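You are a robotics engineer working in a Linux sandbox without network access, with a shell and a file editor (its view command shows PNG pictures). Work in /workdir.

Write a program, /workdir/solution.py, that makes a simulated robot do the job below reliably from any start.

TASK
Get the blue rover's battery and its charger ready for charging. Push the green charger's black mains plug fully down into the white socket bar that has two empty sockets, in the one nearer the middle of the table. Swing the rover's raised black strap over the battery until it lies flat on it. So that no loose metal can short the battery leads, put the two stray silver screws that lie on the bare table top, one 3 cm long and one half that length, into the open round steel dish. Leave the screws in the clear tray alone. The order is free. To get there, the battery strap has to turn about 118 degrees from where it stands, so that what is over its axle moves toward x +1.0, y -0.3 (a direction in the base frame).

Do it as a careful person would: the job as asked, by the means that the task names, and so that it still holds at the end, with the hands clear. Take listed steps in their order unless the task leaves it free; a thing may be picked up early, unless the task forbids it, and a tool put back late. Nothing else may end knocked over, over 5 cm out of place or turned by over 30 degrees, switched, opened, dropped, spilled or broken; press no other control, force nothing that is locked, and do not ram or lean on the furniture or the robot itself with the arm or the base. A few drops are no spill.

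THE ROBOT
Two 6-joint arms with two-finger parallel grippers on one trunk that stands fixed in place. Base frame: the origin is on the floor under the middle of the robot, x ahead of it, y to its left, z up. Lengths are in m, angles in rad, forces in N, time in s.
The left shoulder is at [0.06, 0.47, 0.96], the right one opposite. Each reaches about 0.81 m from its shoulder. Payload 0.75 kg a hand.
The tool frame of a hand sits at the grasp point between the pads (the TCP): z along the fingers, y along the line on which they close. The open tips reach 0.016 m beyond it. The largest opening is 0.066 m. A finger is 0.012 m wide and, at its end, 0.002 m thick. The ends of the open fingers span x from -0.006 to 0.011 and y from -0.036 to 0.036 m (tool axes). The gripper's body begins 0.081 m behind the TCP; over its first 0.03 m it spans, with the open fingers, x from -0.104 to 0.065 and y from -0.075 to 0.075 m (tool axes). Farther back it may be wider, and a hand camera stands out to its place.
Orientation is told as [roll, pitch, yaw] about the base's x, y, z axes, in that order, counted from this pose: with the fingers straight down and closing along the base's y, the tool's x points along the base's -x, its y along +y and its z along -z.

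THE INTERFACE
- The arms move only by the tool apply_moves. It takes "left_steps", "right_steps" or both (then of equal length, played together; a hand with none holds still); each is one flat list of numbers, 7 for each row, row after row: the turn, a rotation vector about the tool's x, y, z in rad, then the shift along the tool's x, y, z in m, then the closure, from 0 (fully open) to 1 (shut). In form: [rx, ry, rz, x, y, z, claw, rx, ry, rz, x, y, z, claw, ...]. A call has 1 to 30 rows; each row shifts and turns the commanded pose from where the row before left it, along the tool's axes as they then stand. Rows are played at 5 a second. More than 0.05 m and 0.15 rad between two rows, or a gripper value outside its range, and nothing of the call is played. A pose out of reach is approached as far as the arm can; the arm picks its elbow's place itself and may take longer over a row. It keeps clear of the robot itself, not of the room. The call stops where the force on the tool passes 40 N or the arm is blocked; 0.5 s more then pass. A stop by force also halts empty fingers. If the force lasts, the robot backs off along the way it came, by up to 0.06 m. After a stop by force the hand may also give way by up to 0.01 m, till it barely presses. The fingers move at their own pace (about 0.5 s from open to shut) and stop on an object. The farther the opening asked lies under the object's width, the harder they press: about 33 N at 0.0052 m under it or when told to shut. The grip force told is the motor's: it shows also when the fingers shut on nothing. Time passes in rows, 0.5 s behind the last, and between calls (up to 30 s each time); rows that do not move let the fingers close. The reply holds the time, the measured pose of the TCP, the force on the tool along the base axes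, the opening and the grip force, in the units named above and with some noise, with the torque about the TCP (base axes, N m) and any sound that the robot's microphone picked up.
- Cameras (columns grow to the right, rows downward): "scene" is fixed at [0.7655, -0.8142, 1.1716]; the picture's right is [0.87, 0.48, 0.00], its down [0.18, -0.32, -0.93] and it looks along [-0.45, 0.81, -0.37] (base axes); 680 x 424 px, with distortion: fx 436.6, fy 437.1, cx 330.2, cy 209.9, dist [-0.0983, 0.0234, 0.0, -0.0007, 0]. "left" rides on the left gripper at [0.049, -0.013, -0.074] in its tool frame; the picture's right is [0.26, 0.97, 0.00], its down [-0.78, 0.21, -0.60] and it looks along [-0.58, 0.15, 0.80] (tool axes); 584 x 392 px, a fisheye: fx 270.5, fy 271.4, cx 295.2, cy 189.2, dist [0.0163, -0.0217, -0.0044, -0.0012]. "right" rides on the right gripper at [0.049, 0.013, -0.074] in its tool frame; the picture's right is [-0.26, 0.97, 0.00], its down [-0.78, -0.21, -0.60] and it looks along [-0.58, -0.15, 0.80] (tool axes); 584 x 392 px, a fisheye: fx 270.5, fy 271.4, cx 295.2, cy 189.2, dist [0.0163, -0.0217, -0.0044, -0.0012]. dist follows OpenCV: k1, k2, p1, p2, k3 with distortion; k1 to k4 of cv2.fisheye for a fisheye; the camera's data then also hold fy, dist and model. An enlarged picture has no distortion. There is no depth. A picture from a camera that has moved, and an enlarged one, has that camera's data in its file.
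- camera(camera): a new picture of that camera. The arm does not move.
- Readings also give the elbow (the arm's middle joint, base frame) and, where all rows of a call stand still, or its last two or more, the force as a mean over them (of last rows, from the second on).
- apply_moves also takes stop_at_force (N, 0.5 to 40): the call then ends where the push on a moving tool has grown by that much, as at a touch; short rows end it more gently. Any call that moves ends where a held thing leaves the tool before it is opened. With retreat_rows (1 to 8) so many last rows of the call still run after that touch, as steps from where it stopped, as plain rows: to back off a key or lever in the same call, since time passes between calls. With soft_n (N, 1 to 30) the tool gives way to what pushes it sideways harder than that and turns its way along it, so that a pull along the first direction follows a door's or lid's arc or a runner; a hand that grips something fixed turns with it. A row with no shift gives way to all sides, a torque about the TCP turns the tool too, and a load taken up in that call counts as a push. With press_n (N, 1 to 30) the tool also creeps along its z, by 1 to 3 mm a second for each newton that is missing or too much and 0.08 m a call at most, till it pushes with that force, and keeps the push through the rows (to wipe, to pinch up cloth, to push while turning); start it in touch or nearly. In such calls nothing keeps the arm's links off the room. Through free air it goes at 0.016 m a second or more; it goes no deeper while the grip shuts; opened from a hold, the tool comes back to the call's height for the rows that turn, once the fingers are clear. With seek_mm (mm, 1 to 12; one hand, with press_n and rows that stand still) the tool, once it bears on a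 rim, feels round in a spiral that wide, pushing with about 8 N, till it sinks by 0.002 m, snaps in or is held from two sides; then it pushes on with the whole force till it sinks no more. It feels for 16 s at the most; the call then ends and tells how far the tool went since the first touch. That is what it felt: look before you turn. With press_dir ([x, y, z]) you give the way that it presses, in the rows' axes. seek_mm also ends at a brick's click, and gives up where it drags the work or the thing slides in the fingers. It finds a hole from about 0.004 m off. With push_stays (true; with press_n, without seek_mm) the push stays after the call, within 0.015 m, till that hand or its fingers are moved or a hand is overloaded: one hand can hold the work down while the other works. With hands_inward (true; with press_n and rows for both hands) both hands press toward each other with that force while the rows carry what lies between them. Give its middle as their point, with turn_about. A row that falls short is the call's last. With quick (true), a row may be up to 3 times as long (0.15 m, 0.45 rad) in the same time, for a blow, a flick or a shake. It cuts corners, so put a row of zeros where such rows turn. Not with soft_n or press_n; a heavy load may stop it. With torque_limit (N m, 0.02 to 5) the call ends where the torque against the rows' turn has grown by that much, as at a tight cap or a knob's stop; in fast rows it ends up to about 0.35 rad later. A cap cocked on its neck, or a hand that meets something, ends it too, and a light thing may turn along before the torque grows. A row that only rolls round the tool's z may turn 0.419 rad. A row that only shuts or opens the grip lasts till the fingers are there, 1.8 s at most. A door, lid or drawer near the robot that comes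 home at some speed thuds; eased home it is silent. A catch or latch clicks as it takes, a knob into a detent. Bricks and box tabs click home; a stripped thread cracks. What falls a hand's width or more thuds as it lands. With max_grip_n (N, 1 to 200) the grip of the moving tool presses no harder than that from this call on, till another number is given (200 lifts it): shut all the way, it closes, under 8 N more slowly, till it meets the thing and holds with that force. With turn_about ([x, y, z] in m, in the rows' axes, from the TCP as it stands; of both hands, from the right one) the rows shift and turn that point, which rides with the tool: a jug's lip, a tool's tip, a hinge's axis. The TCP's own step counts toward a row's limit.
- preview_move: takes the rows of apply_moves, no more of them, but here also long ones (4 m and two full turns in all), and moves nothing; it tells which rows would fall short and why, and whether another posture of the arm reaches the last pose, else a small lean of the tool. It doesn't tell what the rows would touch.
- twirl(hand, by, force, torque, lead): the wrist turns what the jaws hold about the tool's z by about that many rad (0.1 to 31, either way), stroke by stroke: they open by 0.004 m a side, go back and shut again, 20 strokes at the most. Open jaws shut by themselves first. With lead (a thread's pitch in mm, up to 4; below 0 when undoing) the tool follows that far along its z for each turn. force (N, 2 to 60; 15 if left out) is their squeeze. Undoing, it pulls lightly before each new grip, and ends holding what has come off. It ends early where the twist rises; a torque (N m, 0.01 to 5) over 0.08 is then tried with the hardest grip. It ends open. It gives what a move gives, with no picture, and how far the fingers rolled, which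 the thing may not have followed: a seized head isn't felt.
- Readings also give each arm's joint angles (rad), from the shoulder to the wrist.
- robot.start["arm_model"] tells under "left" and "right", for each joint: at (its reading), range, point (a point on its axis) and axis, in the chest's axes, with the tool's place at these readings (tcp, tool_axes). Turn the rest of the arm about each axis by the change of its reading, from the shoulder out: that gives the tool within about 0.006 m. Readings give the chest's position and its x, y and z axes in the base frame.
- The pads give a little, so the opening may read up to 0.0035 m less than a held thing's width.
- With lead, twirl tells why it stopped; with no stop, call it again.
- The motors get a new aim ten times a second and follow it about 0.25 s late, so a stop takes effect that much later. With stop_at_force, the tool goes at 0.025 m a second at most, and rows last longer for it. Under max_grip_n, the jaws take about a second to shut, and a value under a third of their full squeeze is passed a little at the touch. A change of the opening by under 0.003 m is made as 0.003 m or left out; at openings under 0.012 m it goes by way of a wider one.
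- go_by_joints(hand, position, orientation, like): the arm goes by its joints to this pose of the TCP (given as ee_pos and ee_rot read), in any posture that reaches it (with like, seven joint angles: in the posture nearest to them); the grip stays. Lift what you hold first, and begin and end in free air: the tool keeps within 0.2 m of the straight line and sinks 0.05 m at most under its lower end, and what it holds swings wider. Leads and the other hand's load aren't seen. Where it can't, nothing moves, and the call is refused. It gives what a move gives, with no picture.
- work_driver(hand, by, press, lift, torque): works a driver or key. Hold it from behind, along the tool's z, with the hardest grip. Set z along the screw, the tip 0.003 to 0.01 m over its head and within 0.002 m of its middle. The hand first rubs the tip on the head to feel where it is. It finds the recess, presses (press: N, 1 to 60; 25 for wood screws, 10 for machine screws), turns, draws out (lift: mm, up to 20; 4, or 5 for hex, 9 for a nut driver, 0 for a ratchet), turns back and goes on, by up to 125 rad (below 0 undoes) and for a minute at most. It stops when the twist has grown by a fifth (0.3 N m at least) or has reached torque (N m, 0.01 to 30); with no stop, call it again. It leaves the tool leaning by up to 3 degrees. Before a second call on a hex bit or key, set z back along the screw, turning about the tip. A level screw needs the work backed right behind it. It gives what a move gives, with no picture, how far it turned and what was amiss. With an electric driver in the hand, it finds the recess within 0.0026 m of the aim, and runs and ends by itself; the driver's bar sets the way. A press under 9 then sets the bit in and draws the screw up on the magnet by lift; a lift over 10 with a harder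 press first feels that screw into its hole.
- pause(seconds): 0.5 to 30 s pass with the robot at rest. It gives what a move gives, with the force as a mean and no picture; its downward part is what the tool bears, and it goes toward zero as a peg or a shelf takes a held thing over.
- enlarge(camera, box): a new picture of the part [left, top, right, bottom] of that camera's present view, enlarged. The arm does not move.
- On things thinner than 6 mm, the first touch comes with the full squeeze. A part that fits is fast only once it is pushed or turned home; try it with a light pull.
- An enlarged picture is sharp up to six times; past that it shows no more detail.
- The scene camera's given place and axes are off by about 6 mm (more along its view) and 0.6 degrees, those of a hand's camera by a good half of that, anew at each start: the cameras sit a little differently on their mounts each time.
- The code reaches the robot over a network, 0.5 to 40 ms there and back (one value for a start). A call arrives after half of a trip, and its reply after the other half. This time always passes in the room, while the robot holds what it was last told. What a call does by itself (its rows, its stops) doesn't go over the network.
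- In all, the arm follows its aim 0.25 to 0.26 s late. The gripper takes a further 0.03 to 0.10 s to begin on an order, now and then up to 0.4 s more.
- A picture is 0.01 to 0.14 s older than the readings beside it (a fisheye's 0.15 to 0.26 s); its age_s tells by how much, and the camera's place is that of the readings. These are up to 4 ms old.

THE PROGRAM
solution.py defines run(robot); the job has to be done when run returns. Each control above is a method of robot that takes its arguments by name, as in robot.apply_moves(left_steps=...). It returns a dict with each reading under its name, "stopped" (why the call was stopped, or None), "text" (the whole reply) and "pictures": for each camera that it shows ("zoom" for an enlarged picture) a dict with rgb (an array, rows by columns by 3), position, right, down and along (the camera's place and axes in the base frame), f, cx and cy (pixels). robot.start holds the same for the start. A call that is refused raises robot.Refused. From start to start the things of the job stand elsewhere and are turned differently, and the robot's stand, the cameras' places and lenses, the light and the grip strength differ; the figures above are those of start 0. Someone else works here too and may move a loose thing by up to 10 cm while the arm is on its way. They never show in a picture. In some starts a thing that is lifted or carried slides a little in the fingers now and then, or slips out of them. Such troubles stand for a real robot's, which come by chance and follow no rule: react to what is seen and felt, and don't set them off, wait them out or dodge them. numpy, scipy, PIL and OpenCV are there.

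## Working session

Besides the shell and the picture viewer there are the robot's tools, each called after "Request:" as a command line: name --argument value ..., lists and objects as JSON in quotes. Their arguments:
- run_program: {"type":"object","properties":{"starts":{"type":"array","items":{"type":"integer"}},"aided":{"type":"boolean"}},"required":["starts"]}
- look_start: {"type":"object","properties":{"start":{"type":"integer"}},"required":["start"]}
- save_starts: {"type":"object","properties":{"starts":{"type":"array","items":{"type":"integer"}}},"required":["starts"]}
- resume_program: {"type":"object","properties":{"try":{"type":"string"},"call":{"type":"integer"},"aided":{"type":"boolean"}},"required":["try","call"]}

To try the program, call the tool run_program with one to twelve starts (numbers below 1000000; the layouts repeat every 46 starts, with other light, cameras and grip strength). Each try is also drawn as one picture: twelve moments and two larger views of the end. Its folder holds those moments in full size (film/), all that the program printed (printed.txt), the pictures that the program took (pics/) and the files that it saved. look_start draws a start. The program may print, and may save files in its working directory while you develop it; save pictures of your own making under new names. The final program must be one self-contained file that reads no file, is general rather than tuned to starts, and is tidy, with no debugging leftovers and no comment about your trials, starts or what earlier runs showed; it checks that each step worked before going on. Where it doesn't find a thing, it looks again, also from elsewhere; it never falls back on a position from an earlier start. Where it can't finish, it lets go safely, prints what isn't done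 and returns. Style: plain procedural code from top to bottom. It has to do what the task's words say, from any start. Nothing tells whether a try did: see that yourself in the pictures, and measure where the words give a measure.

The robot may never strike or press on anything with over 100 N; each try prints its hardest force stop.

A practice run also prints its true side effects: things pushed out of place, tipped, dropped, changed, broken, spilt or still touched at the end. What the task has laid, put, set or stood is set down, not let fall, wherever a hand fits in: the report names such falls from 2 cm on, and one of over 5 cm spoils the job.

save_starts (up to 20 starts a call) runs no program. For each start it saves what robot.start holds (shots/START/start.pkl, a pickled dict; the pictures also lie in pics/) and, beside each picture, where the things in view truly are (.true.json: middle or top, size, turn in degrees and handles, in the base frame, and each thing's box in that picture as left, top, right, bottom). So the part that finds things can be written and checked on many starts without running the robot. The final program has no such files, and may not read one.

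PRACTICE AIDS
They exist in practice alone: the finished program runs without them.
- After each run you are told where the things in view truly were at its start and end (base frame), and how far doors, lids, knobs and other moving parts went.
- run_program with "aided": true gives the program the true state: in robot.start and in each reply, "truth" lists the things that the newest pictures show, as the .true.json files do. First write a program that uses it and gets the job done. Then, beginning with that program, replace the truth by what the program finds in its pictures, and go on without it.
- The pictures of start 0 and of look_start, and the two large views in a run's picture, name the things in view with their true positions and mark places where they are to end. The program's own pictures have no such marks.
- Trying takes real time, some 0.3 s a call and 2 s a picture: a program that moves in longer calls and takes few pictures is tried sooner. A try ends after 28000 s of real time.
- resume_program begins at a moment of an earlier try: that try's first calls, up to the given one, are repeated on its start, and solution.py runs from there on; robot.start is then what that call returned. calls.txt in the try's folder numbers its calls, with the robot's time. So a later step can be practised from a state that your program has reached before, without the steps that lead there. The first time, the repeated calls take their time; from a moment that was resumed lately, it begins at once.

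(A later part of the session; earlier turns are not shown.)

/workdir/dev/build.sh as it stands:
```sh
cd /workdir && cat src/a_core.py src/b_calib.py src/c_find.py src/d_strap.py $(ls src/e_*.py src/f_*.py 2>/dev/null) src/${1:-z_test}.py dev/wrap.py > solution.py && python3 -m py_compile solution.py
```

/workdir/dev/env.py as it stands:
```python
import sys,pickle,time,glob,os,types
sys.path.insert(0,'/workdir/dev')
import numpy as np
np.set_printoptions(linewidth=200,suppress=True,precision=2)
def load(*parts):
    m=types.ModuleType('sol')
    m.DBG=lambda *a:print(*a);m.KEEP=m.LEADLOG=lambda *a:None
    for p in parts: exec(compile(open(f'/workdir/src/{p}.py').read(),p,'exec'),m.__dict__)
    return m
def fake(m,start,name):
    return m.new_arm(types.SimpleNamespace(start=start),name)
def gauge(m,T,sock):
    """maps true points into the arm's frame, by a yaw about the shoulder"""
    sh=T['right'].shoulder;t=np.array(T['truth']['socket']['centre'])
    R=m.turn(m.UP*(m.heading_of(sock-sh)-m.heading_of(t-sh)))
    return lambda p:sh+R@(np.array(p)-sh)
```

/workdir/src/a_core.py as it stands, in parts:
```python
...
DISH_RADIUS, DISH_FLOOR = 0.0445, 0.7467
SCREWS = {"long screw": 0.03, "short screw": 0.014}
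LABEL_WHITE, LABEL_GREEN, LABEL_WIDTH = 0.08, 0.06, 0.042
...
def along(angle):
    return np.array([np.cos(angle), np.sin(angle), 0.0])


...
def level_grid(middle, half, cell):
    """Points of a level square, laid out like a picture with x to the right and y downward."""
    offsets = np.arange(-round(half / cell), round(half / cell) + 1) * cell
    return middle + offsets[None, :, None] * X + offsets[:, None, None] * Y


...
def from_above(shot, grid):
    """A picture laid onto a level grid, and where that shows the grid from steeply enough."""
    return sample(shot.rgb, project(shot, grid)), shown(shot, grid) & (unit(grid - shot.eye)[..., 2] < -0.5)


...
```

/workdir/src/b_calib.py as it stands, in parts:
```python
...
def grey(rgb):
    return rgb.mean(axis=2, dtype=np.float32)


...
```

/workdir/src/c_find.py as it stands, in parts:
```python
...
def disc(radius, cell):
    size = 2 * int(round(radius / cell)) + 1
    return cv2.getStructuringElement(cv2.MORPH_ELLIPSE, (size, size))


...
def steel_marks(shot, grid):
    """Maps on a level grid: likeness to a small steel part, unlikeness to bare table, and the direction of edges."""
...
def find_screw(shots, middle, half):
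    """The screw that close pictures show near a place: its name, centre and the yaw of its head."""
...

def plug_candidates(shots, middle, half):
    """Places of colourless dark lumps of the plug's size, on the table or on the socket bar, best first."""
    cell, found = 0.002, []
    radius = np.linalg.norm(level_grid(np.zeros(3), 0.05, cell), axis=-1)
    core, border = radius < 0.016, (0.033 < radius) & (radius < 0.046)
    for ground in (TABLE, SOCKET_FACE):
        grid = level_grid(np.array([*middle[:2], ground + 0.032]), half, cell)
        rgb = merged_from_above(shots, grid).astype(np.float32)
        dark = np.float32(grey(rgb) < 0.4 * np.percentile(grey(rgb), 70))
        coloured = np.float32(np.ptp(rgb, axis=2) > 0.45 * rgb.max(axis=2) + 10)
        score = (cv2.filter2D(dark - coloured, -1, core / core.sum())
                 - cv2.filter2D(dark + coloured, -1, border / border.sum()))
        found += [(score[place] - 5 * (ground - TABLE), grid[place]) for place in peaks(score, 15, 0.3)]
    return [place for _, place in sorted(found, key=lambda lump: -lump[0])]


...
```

View /workdir/dev/a.png

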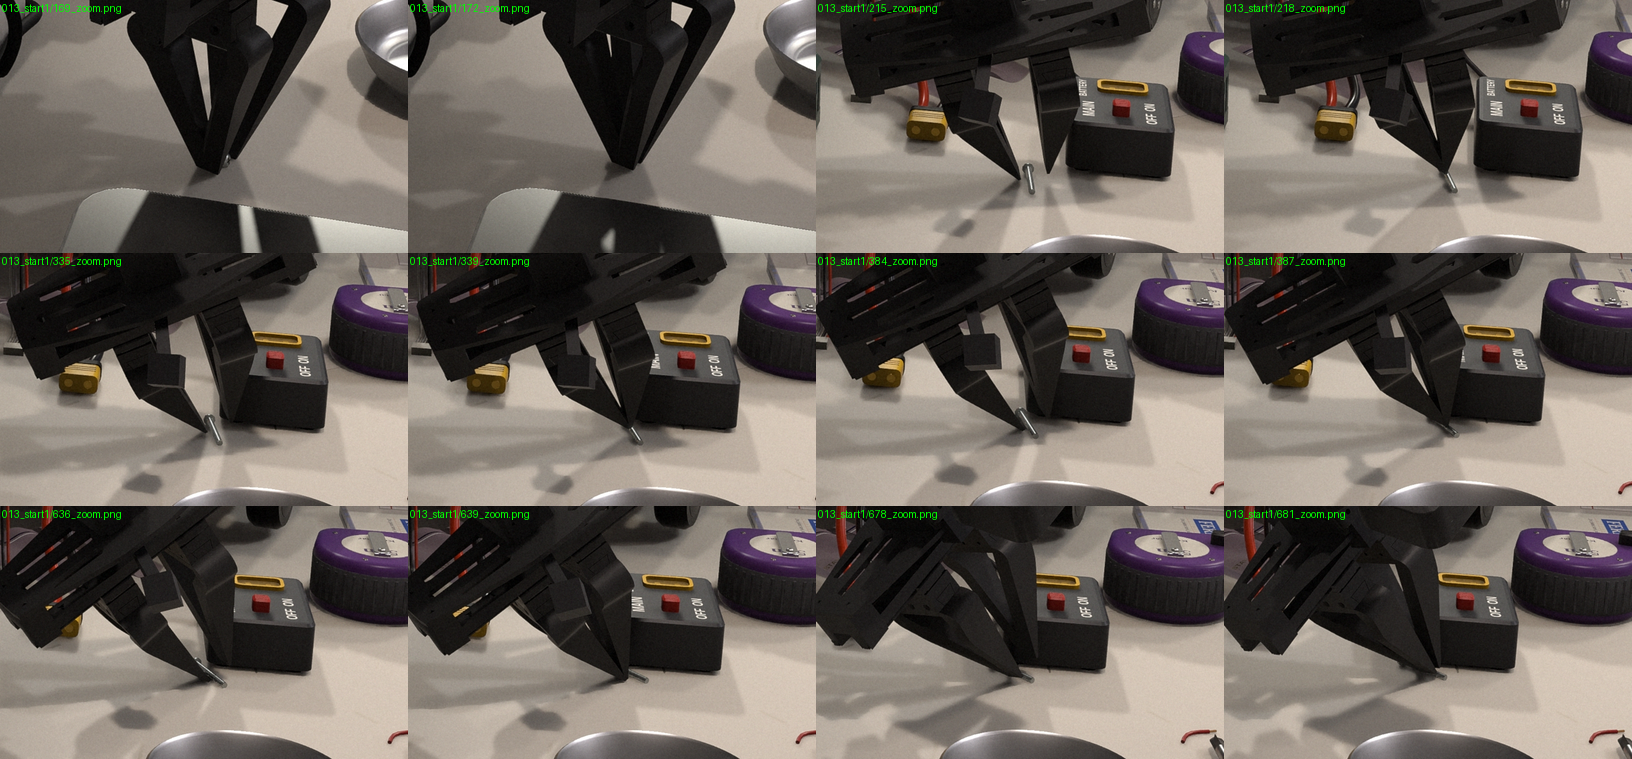

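```bash
cd /workdir && cat > dev/t18.py <<'E'
from env import *
import cv2
m=load('a_core','b_calib','c_find')
rows=[]
for d in sys.argv[1:]:
    start,log,truth,kept,_=pickle.load(open(f'/workdir/runs/{d}/calls.pkl','rb'))
    for k in kept:
        if k[0]=='screw' and len(k[2])>1:
            shots,middle,half,best=k[2:]
            if best.score>0.16 and not (best.name=='long screw' and best.score>0.6):
                grid=m.level_grid(best.centre,0.03,0.0004)
                ims=[m.from_above(s,grid)[0] for s in shots]
                im=np.hstack(ims+[ims[0]*0]*(3-len(ims))).copy()
                cv2.putText(im,'%s %s %.2f %.2f (%.2f %.2f)'%(d[4:],best.name[:5],best.score,best.least,*best.centre[:2]),(2,12),0,0.45,(0,255,0))
                rows.append(im)
rows+= [rows[0]*0]*(-len(rows)%3)
im=np.vstack([np.hstack(rows[i:i+3]) for i in range(0,len(rows),3)])
cv2.imwrite('/workdir/dev/a.png',im[...,::-1]);print(im.shape)
E
python3 dev/t18.py 013_start0 013_start1 013_start15
```

```text
(1359, 1359, 3)
```

View /workdir/dev/a.png

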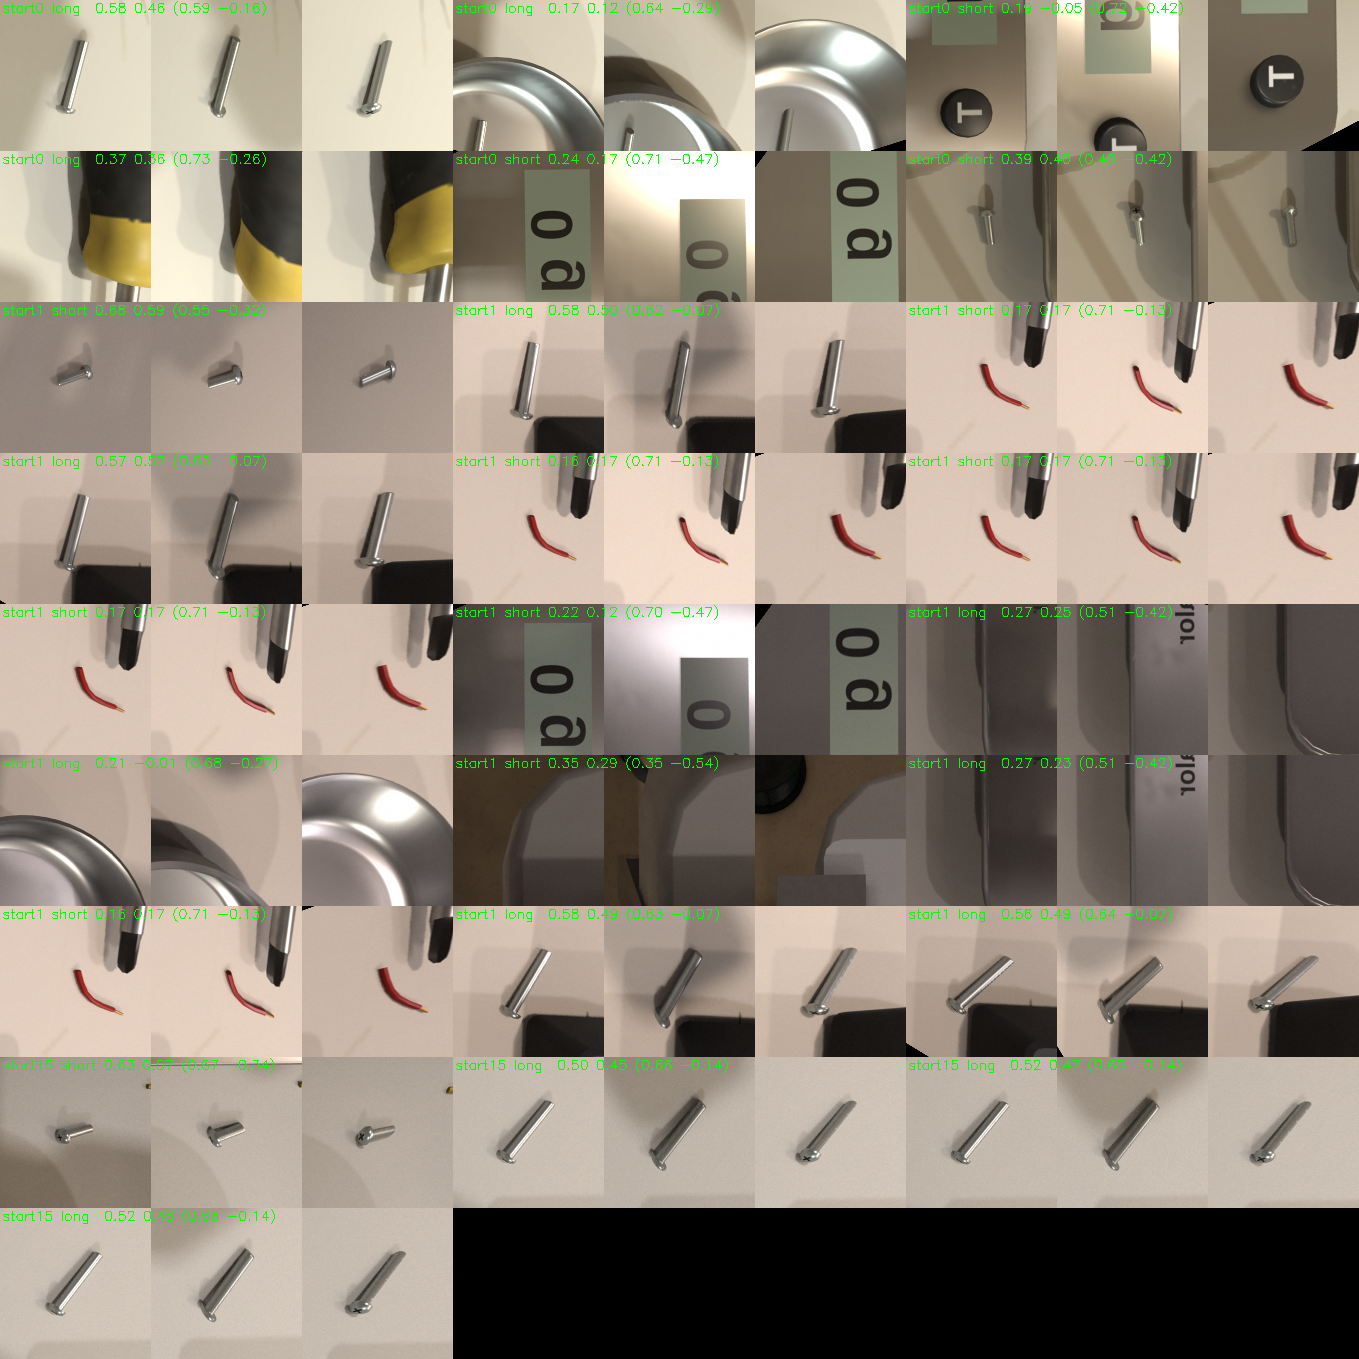

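View /workdir/runs/013_start1/pics/000_scene.png

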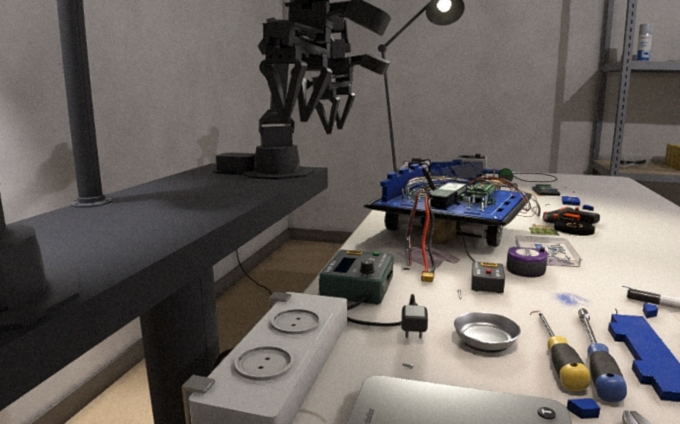

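```bash
cd /workdir && cat dev/t16.py | head -30; cat > dev/t19.py <<'E'
from env import *
import cv2
m=load('a_core','b_calib','c_find')
def glint(shots,best):
    cell=0.00025
    grid=m.level_grid(best.centre,0.022,cell)
    off=grid-best.centre
    body=(np.abs(off@m.along(best.yaw))<m.SCREWS[best.name]/2)&(np.abs(off@m.along(best.yaw+np.pi/2))<0.003)
    out=[]
    for s in shots:
        rgb=m.from_above(s,grid)[0]
        g=np.log(cv2.GaussianBlur(m.grey(rgb),(0,0),0.6)+8)
        top=cv2.morphologyEx(g,cv2.MORPH_TOPHAT,m.disc(0.001,cell))
        out.append(np.percentile(top[body],92))
    return np.array(out)
for d in sys.argv[1:]:
    start,log,truth,kept,_=pickle.load(open(f'/workdir/runs/{d}/calls.pkl','rb'))
    for k in kept:
        if k[0]=='screw' and len(k[2])>1:
            shots,middle,half,best=k[2:]
            if best.score>0.2:
                print(d,best.name[:5],'%.2f %.2f'%(best.score,best.least),best.centre[:2],glint(shots,best))
E
python3 dev/t19.py 013_start0 013_start1 013_start15
```

```text
from env import *
m=load('a_core','b_calib','c_find')
R=[]
m.DBG=lambda *a:R.append('%s %3d %.2f/%.2f'%(a[1][0],a[3],a[4],a[5]))
for d in '0 1 13 28'.split():
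    st,log,tr,K,_=pickle.load(open(f'../runs/009_start{d}/calls.pkl','rb'))
    for k in K:
        if k[0]=='screw':
            R.clear();m.find_screw(k[3],k[4],0.012)
            for s in k[3]: m.find_screw([s],k[4],0.008)
            print(k[2][0],(tr.get(k[2],{}).get('yaw')+180)%360,' | '.join(R))
013_start0 long  0.58 0.46 [ 0.59 -0.16] [0.29 0.3  0.12]
013_start0 long  0.37 0.36 [ 0.73 -0.26] [0. 0. 0.]
013_start0 short 0.24 0.17 [ 0.71 -0.47] [0.03 0.01 0.01]
013_start0 short 0.39 0.40 [ 0.49 -0.42] [0.18 0.2  0.06]
013_start1 short 0.68 0.59 [ 0.55 -0.32] [0.12 0.18 0.46]
013_start1 long  0.65 0.58 [ 0.61 -0.08] [0.24 0.49 0.38]
013_start1 long  0.63 0.55 [ 0.61 -0.08] [0.28 0.31 0.26]
013_start1 long  0.62 0.52 [ 0.62 -0.08] [0.26 0.27 0.35]
013_start1 long  0.58 0.50 [ 0.62 -0.07] [0.26 0.31 0.38]
013_start1 long  0.57 0.52 [ 0.63 -0.07] [0.3  0.19 0.35]
013_start1 short 0.22 0.12 [ 0.7  -0.47] [0.04 0.01 0.02]
013_start1 long  0.27 0.25 [ 0.51 -0.42] [0.21 0.02 0.05]
013_start1 long  0.21 -0.01 [ 0.68 -0.27] [0.49 0.01 0.06]
013_start1 short 0.35 0.29 [ 0.35 -0.54] [0.02 0.02 0.02]
013_start1 long  0.27 0.23 [ 0.51 -0.42] [0.19 0.02 0.06]
013_start1 long  0.61 0.54 [ 0.63 -0.07] [0.39 0.11 0.12]
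013_start1 long  0.58 0.49 [ 0.63 -0.07] [0.44 0.19 0.11]
013_start1 long  0.56 0.49 [ 0.64 -0.07] [0.54 0.09 0.1 ]
013_start15 short 0.63 0.57 [ 0.67 -0.34] [0.49 0.21 0.37]
013_start15 long  0.50 0.45 [ 0.66 -0.14] [0.3  0.13 0.1 ]
013_start15 long  0.52 0.47 [ 0.65 -0.14] [0.31 0.12 0.11]
013_start15 long  0.52 0.46 [ 0.66 -0.14] [0.3  0.16 0.12]
```

```bash
cd /workdir && cat > dev/t20.py <<'E'
from env import *
import cv2
m=load('a_core','b_calib','c_find')
rows=[]
m.TABLE=m.DISH_FLOOR
for d in sys.argv[1:]:
    start,log,truth,kept,_=pickle.load(open(f'/workdir/runs/{d}/calls.pkl','rb'))
    row=[]
    for k in kept:
        if k[0]=='indish':
            shots,dish=k[2:]
            grid=m.level_grid(dish*[1,1,0]+m.UP*(m.DISH_FLOOR+.002),0.05,0.0004)
            row+=[m.from_above(s,grid)[0] for s in shots]
            all_=dict(m.SCREWS)
            for n in all_:
                m.SCREWS={n:all_[n]}
                m.find_screw(shots,dish*[1,1,0]+m.UP*m.TABLE,0.022)
            m.SCREWS=all_
    rows.append(np.hstack(row))
im=np.vstack(rows)
cv2.imwrite('/workdir/dev/a.png',im[...,::-1]);print(im.shape)
E
python3 dev/t20.py 013_start0 013_start1 013_start15
```

```text
screw long screw [ 0.62 -0.26  0.75] 102 0.58718234 0.5703798
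screw short screw [ 0.62 -0.25  0.75] 114 0.4533651 0.45476818
screw long screw [ 0.62 -0.26  0.75] 102 0.5519352 0.5362133
screw short screw [ 0.63 -0.25  0.75] 276 0.5258642 0.4538063
screw long screw [ 0.64 -0.22  0.75] 348 0.26472017 0.25877762
screw short screw [ 0.65 -0.23  0.75] 348 0.56918997 0.5926533
screw long screw [ 0.64 -0.22  0.75] 138 0.44496524 0.46189225
screw short screw [ 0.64 -0.21  0.75] 150 0.3730005 0.40492725
screw long screw [ 0.65 -0.24  0.75] 324 0.28132287 0.17734718
screw short screw [ 0.62 -0.26  0.75] 174 0.5834193 0.5738212
screw long screw [ 0.63 -0.26  0.75] 114 0.59056437 0.57249373
screw short screw [ 0.62 -0.26  0.75] 174 0.5801451 0.58148503
(753, 1004, 3)
```

View /workdir/dev/a.png

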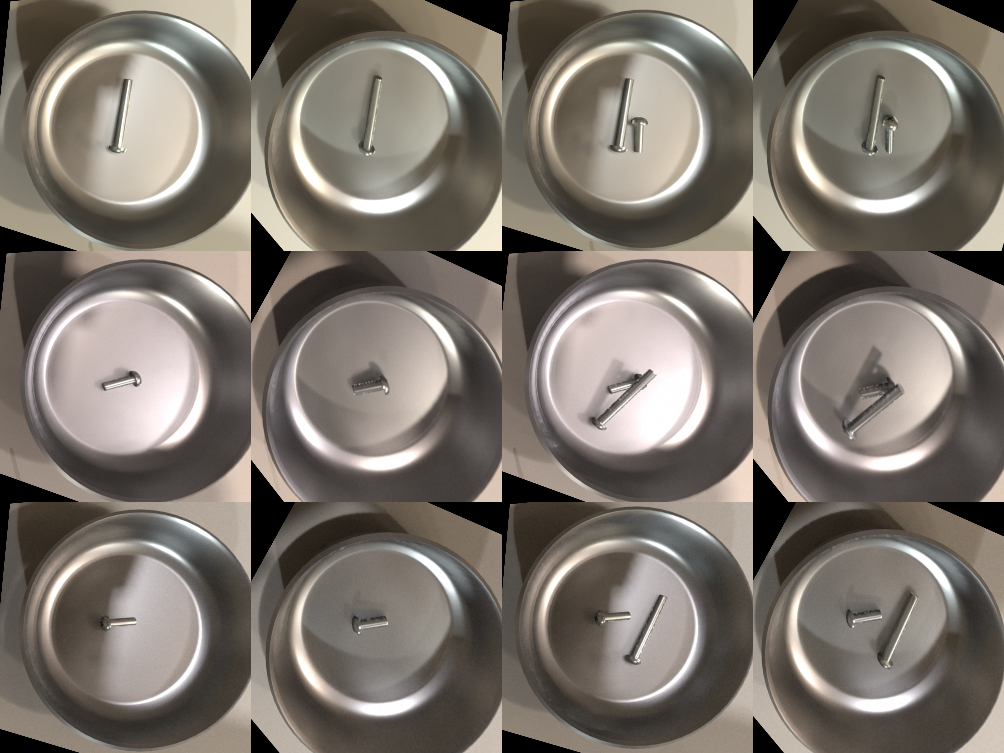

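```bash
cd /workdir && python3 - <<'E'
import re
p='src/c_find.py'; s=open(p).read()
s=s.replace('''def plug_candidates(shots''','''def glints(shots, screw):
    """True if thin highlights show on it, as they do on steel and not on a shadow's edge or on print."""
    grid = level_grid(screw.centre, SCREWS[screw.name] / 2, 0.00025)
    body = np.abs((grid - screw.centre) @ along(screw.yaw + np.pi / 2)) < 0.003
    views = [np.log(cv2.GaussianBlur(grey(from_above(shot, grid)[0]), (0, 0), 0.6) + 8) for shot in shots]
    return np.mean([np.percentile(cv2.morphologyEx(view, cv2.MORPH_TOPHAT, disc(0.001, 0.00025))[body], 92)
                    for view in views]) > 0.06


def filled_area(shots, dish):
    """The area of the dish's floor on which all these pictures show something."""
    grid = level_grid(np.array([*dish[:2], DISH_FLOOR + 0.002]), 0.04, 0.00025)
    marked = np.min([steel_marks(shot, grid)[1] for shot in shots], axis=0) > 0.3
    return np.sum(marked & (np.linalg.norm((grid - dish)[..., :2], axis=-1) < 0.025)) * 0.00025 ** 2


def plug_candidates(shots''')
open(p,'w').write(s)
E
cat > dev/t20.py <<'E'
from env import *
import cv2
m=load('a_core','b_calib','c_find')
for d in sys.argv[1:]:
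    start,log,truth,kept,_=pickle.load(open(f'/workdir/runs/{d}/calls.pkl','rb'))
    print(d,[round(m.filled_area(*k[2:])*1e6) for k in kept if k[0]=='indish'],[ (round(k[5].score,2),m.glints(k[2],k[5])) for k in kept if k[0]=='screw' and len(k[2])>1 and k[5].score>.3])
E
python3 dev/t20.py 013_start0 013_start1 013_start15; ls shots | head -50 | tr '\n' ' '; ls shots/1 shots/1/pics; python3 - <<'E'
import json
j=json.load(open('/workdir/shots/1/pics/000_scene.true.json'))
for t in (j if isinstance(j,list) else j['things']): print({k:v for k,v in t.items() if k!='box'})
E
```

```text
013_start0 [181, 280] [(np.float32(0.58), np.True_), (np.float32(0.37), np.False_), (np.float32(0.39), np.True_)]
013_start1 [88, 213] [(np.float32(0.68), np.True_), (np.float32(0.65), np.True_), (np.float32(0.63), np.True_), (np.float32(0.62), np.True_), (np.float32(0.58), np.True_), (np.float32(0.57), np.True_), (np.float32(0.35), np.False_), (np.float32(0.61), np.True_), (np.float32(0.58), np.True_), (np.float32(0.56), np.True_)]
013_start15 [89, 278] [(np.float32(0.63), np.True_), (np.float32(0.5), np.True_), (np.float32(0.52), np.True_), (np.float32(0.52), np.True_)]
0 1 10 11 12 13 14 15 16 17 18 19 2 20 21 22 23 24 25 26 27 28 29 3 4 5 6 7 8 9 shots/1:
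pics
start.pkl

shots/1/pics:
000_left.json
000_left.png
000_left.true.json
000_right.json
000_right.png
000_right.true.json
000_scene.json
000_scene.png
000_scene.true.json
{'name': 'battery charger plug', 'centre': [0.551, -0.242, 0.761], 'size': [0.036, 0.04, 0.043], 'yaw': -173.0, 'tilt': 2, 'foot_top_z': [0.739, 0.784]}
{'name': 'socket', 'centre': [0.402, -0.31, 0.768], 'size': [0.084, 0.084, 0.022], 'yaw': 90.0, 'tilt': 0, 'foot_top_z': [0.757, 0.779]}
{'name': 'battery strap', 'centre': [0.522, 0.259, 0.88], 'handles': [[0.518, 0.26, 0.903]], 'moves': 'turns', 'axis': [-0.26, -0.97, 0.0], 'pivot': [0.537, 0.255, 0.853], 'now': 120.0, 'shut_open': [-3.0, 170.0]}
{'name': 'long screw', 'centre': [0.609, -0.078, 0.742], 'size': [0.03, 0.006, 0.006], 'yaw': -84.0, 'tilt': 3, 'foot_top_z': [0.739, 0.746]}
{'name': 'steel parts dish', 'centre': [0.649, -0.225, 0.752], 'size': [0.09, 0.088, 0.023], 'yaw': 78.0, 'tilt': 0, 'foot_top_z': [0.74, 0.763]}
{'name': 'short screw', 'centre': [0.552, -0.317, 0.742], 'size': [0.014, 0.006, 0.006], 'yaw': 160.0, 'tilt': 6, 'foot_top_z': [0.739, 0.746]}
{'name': 'motor nut', 'centre': [0.491, 0.228, 0.827], 'size': [0.009, 0.01, 0.003], 'yaw': 75.0, 'tilt': 0, 'foot_top_z': [0.825, 0.828]}
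{'name': 'balance wire', 'centre': [0.5, 0.121, 0.798], 'corners': [[0.501, 0.027, 0.743], [0.501, 0.027, 0.743], [0.529, 0.196, 0.853], [0.503, 0.186, 0.859]], 'top_z': 0.859}
{'name': 'balance wire', 'centre': [0.503, 0.119, 0.799], 'corners': [[0.504, 0.027, 0.743], [0.504, 0.027, 0.743], [0.531, 0.195, 0.853], [0.506, 0.182, 0.86]], 'top_z': 0.86}
{'name': 'balance wire', 'centre': [0.506, 0.118, 0.798], 'corners': [[0.508, 0.027, 0.743], [0.508, 0.027, 0.743], [0.532, 0.195, 0.853], [0.508, 0.181, 0.859]], 'top_z': 0.86}
{'name': 'balance wire', 'centre': [0.508, 0.118, 0.798], 'corners': [[0.511, 0.027, 0.743], [0.511, 0.027, 0.743], [0.534, 0.194, 0.853], [0.51, 0.18, 0.859]], 'top_z': 0.86}
{'name': 'balance board', 'centre': [0.39, 0.055, 0.744], 'size': [0.03, 0.04, 0.008], 'yaw': 90.0, 'tilt': 0, 'foot_top_z': [0.74, 0.748]}
{'name': 'battery power lead', 'centre': [0.534, 0.092, 0.799], 'corners': [[0.528, 0.194, 0.847], [0.544, -0.008, 0.746], [0.544, -0.008, 0.746], [0.528, 0.194, 0.847]], 'top_z': 0.848}
{'name': 'balance board lead', 'centre': [0.394, 0.011, 0.746], 'corners': [[0.39, 0.04, 0.744], [0.4, -0.017, 0.752], [0.4, -0.017, 0.752], [0.39, 0.04, 0.744]], 'top_z': 0.752}
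{'name': 'drive wheel', 'centre': [0.443, 0.258, 0.778], 'moves': 'turns', 'axis': [-0.97, 0.26, 0.0], 'pivot': [0.453, 0.255, 0.778], 'now': 0.0, 'shut_open': [0.0, 360.0]}
{'name': 'start button', 'centre': [0.457, -0.038, 0.788], 'handles': [[0.457, -0.038, 0.79]], 'moves': 'slides', 'axis': [0.0, 0.0, -1.0], 'now': -0.0, 'shut_open': [0.0, 0.002]}
```

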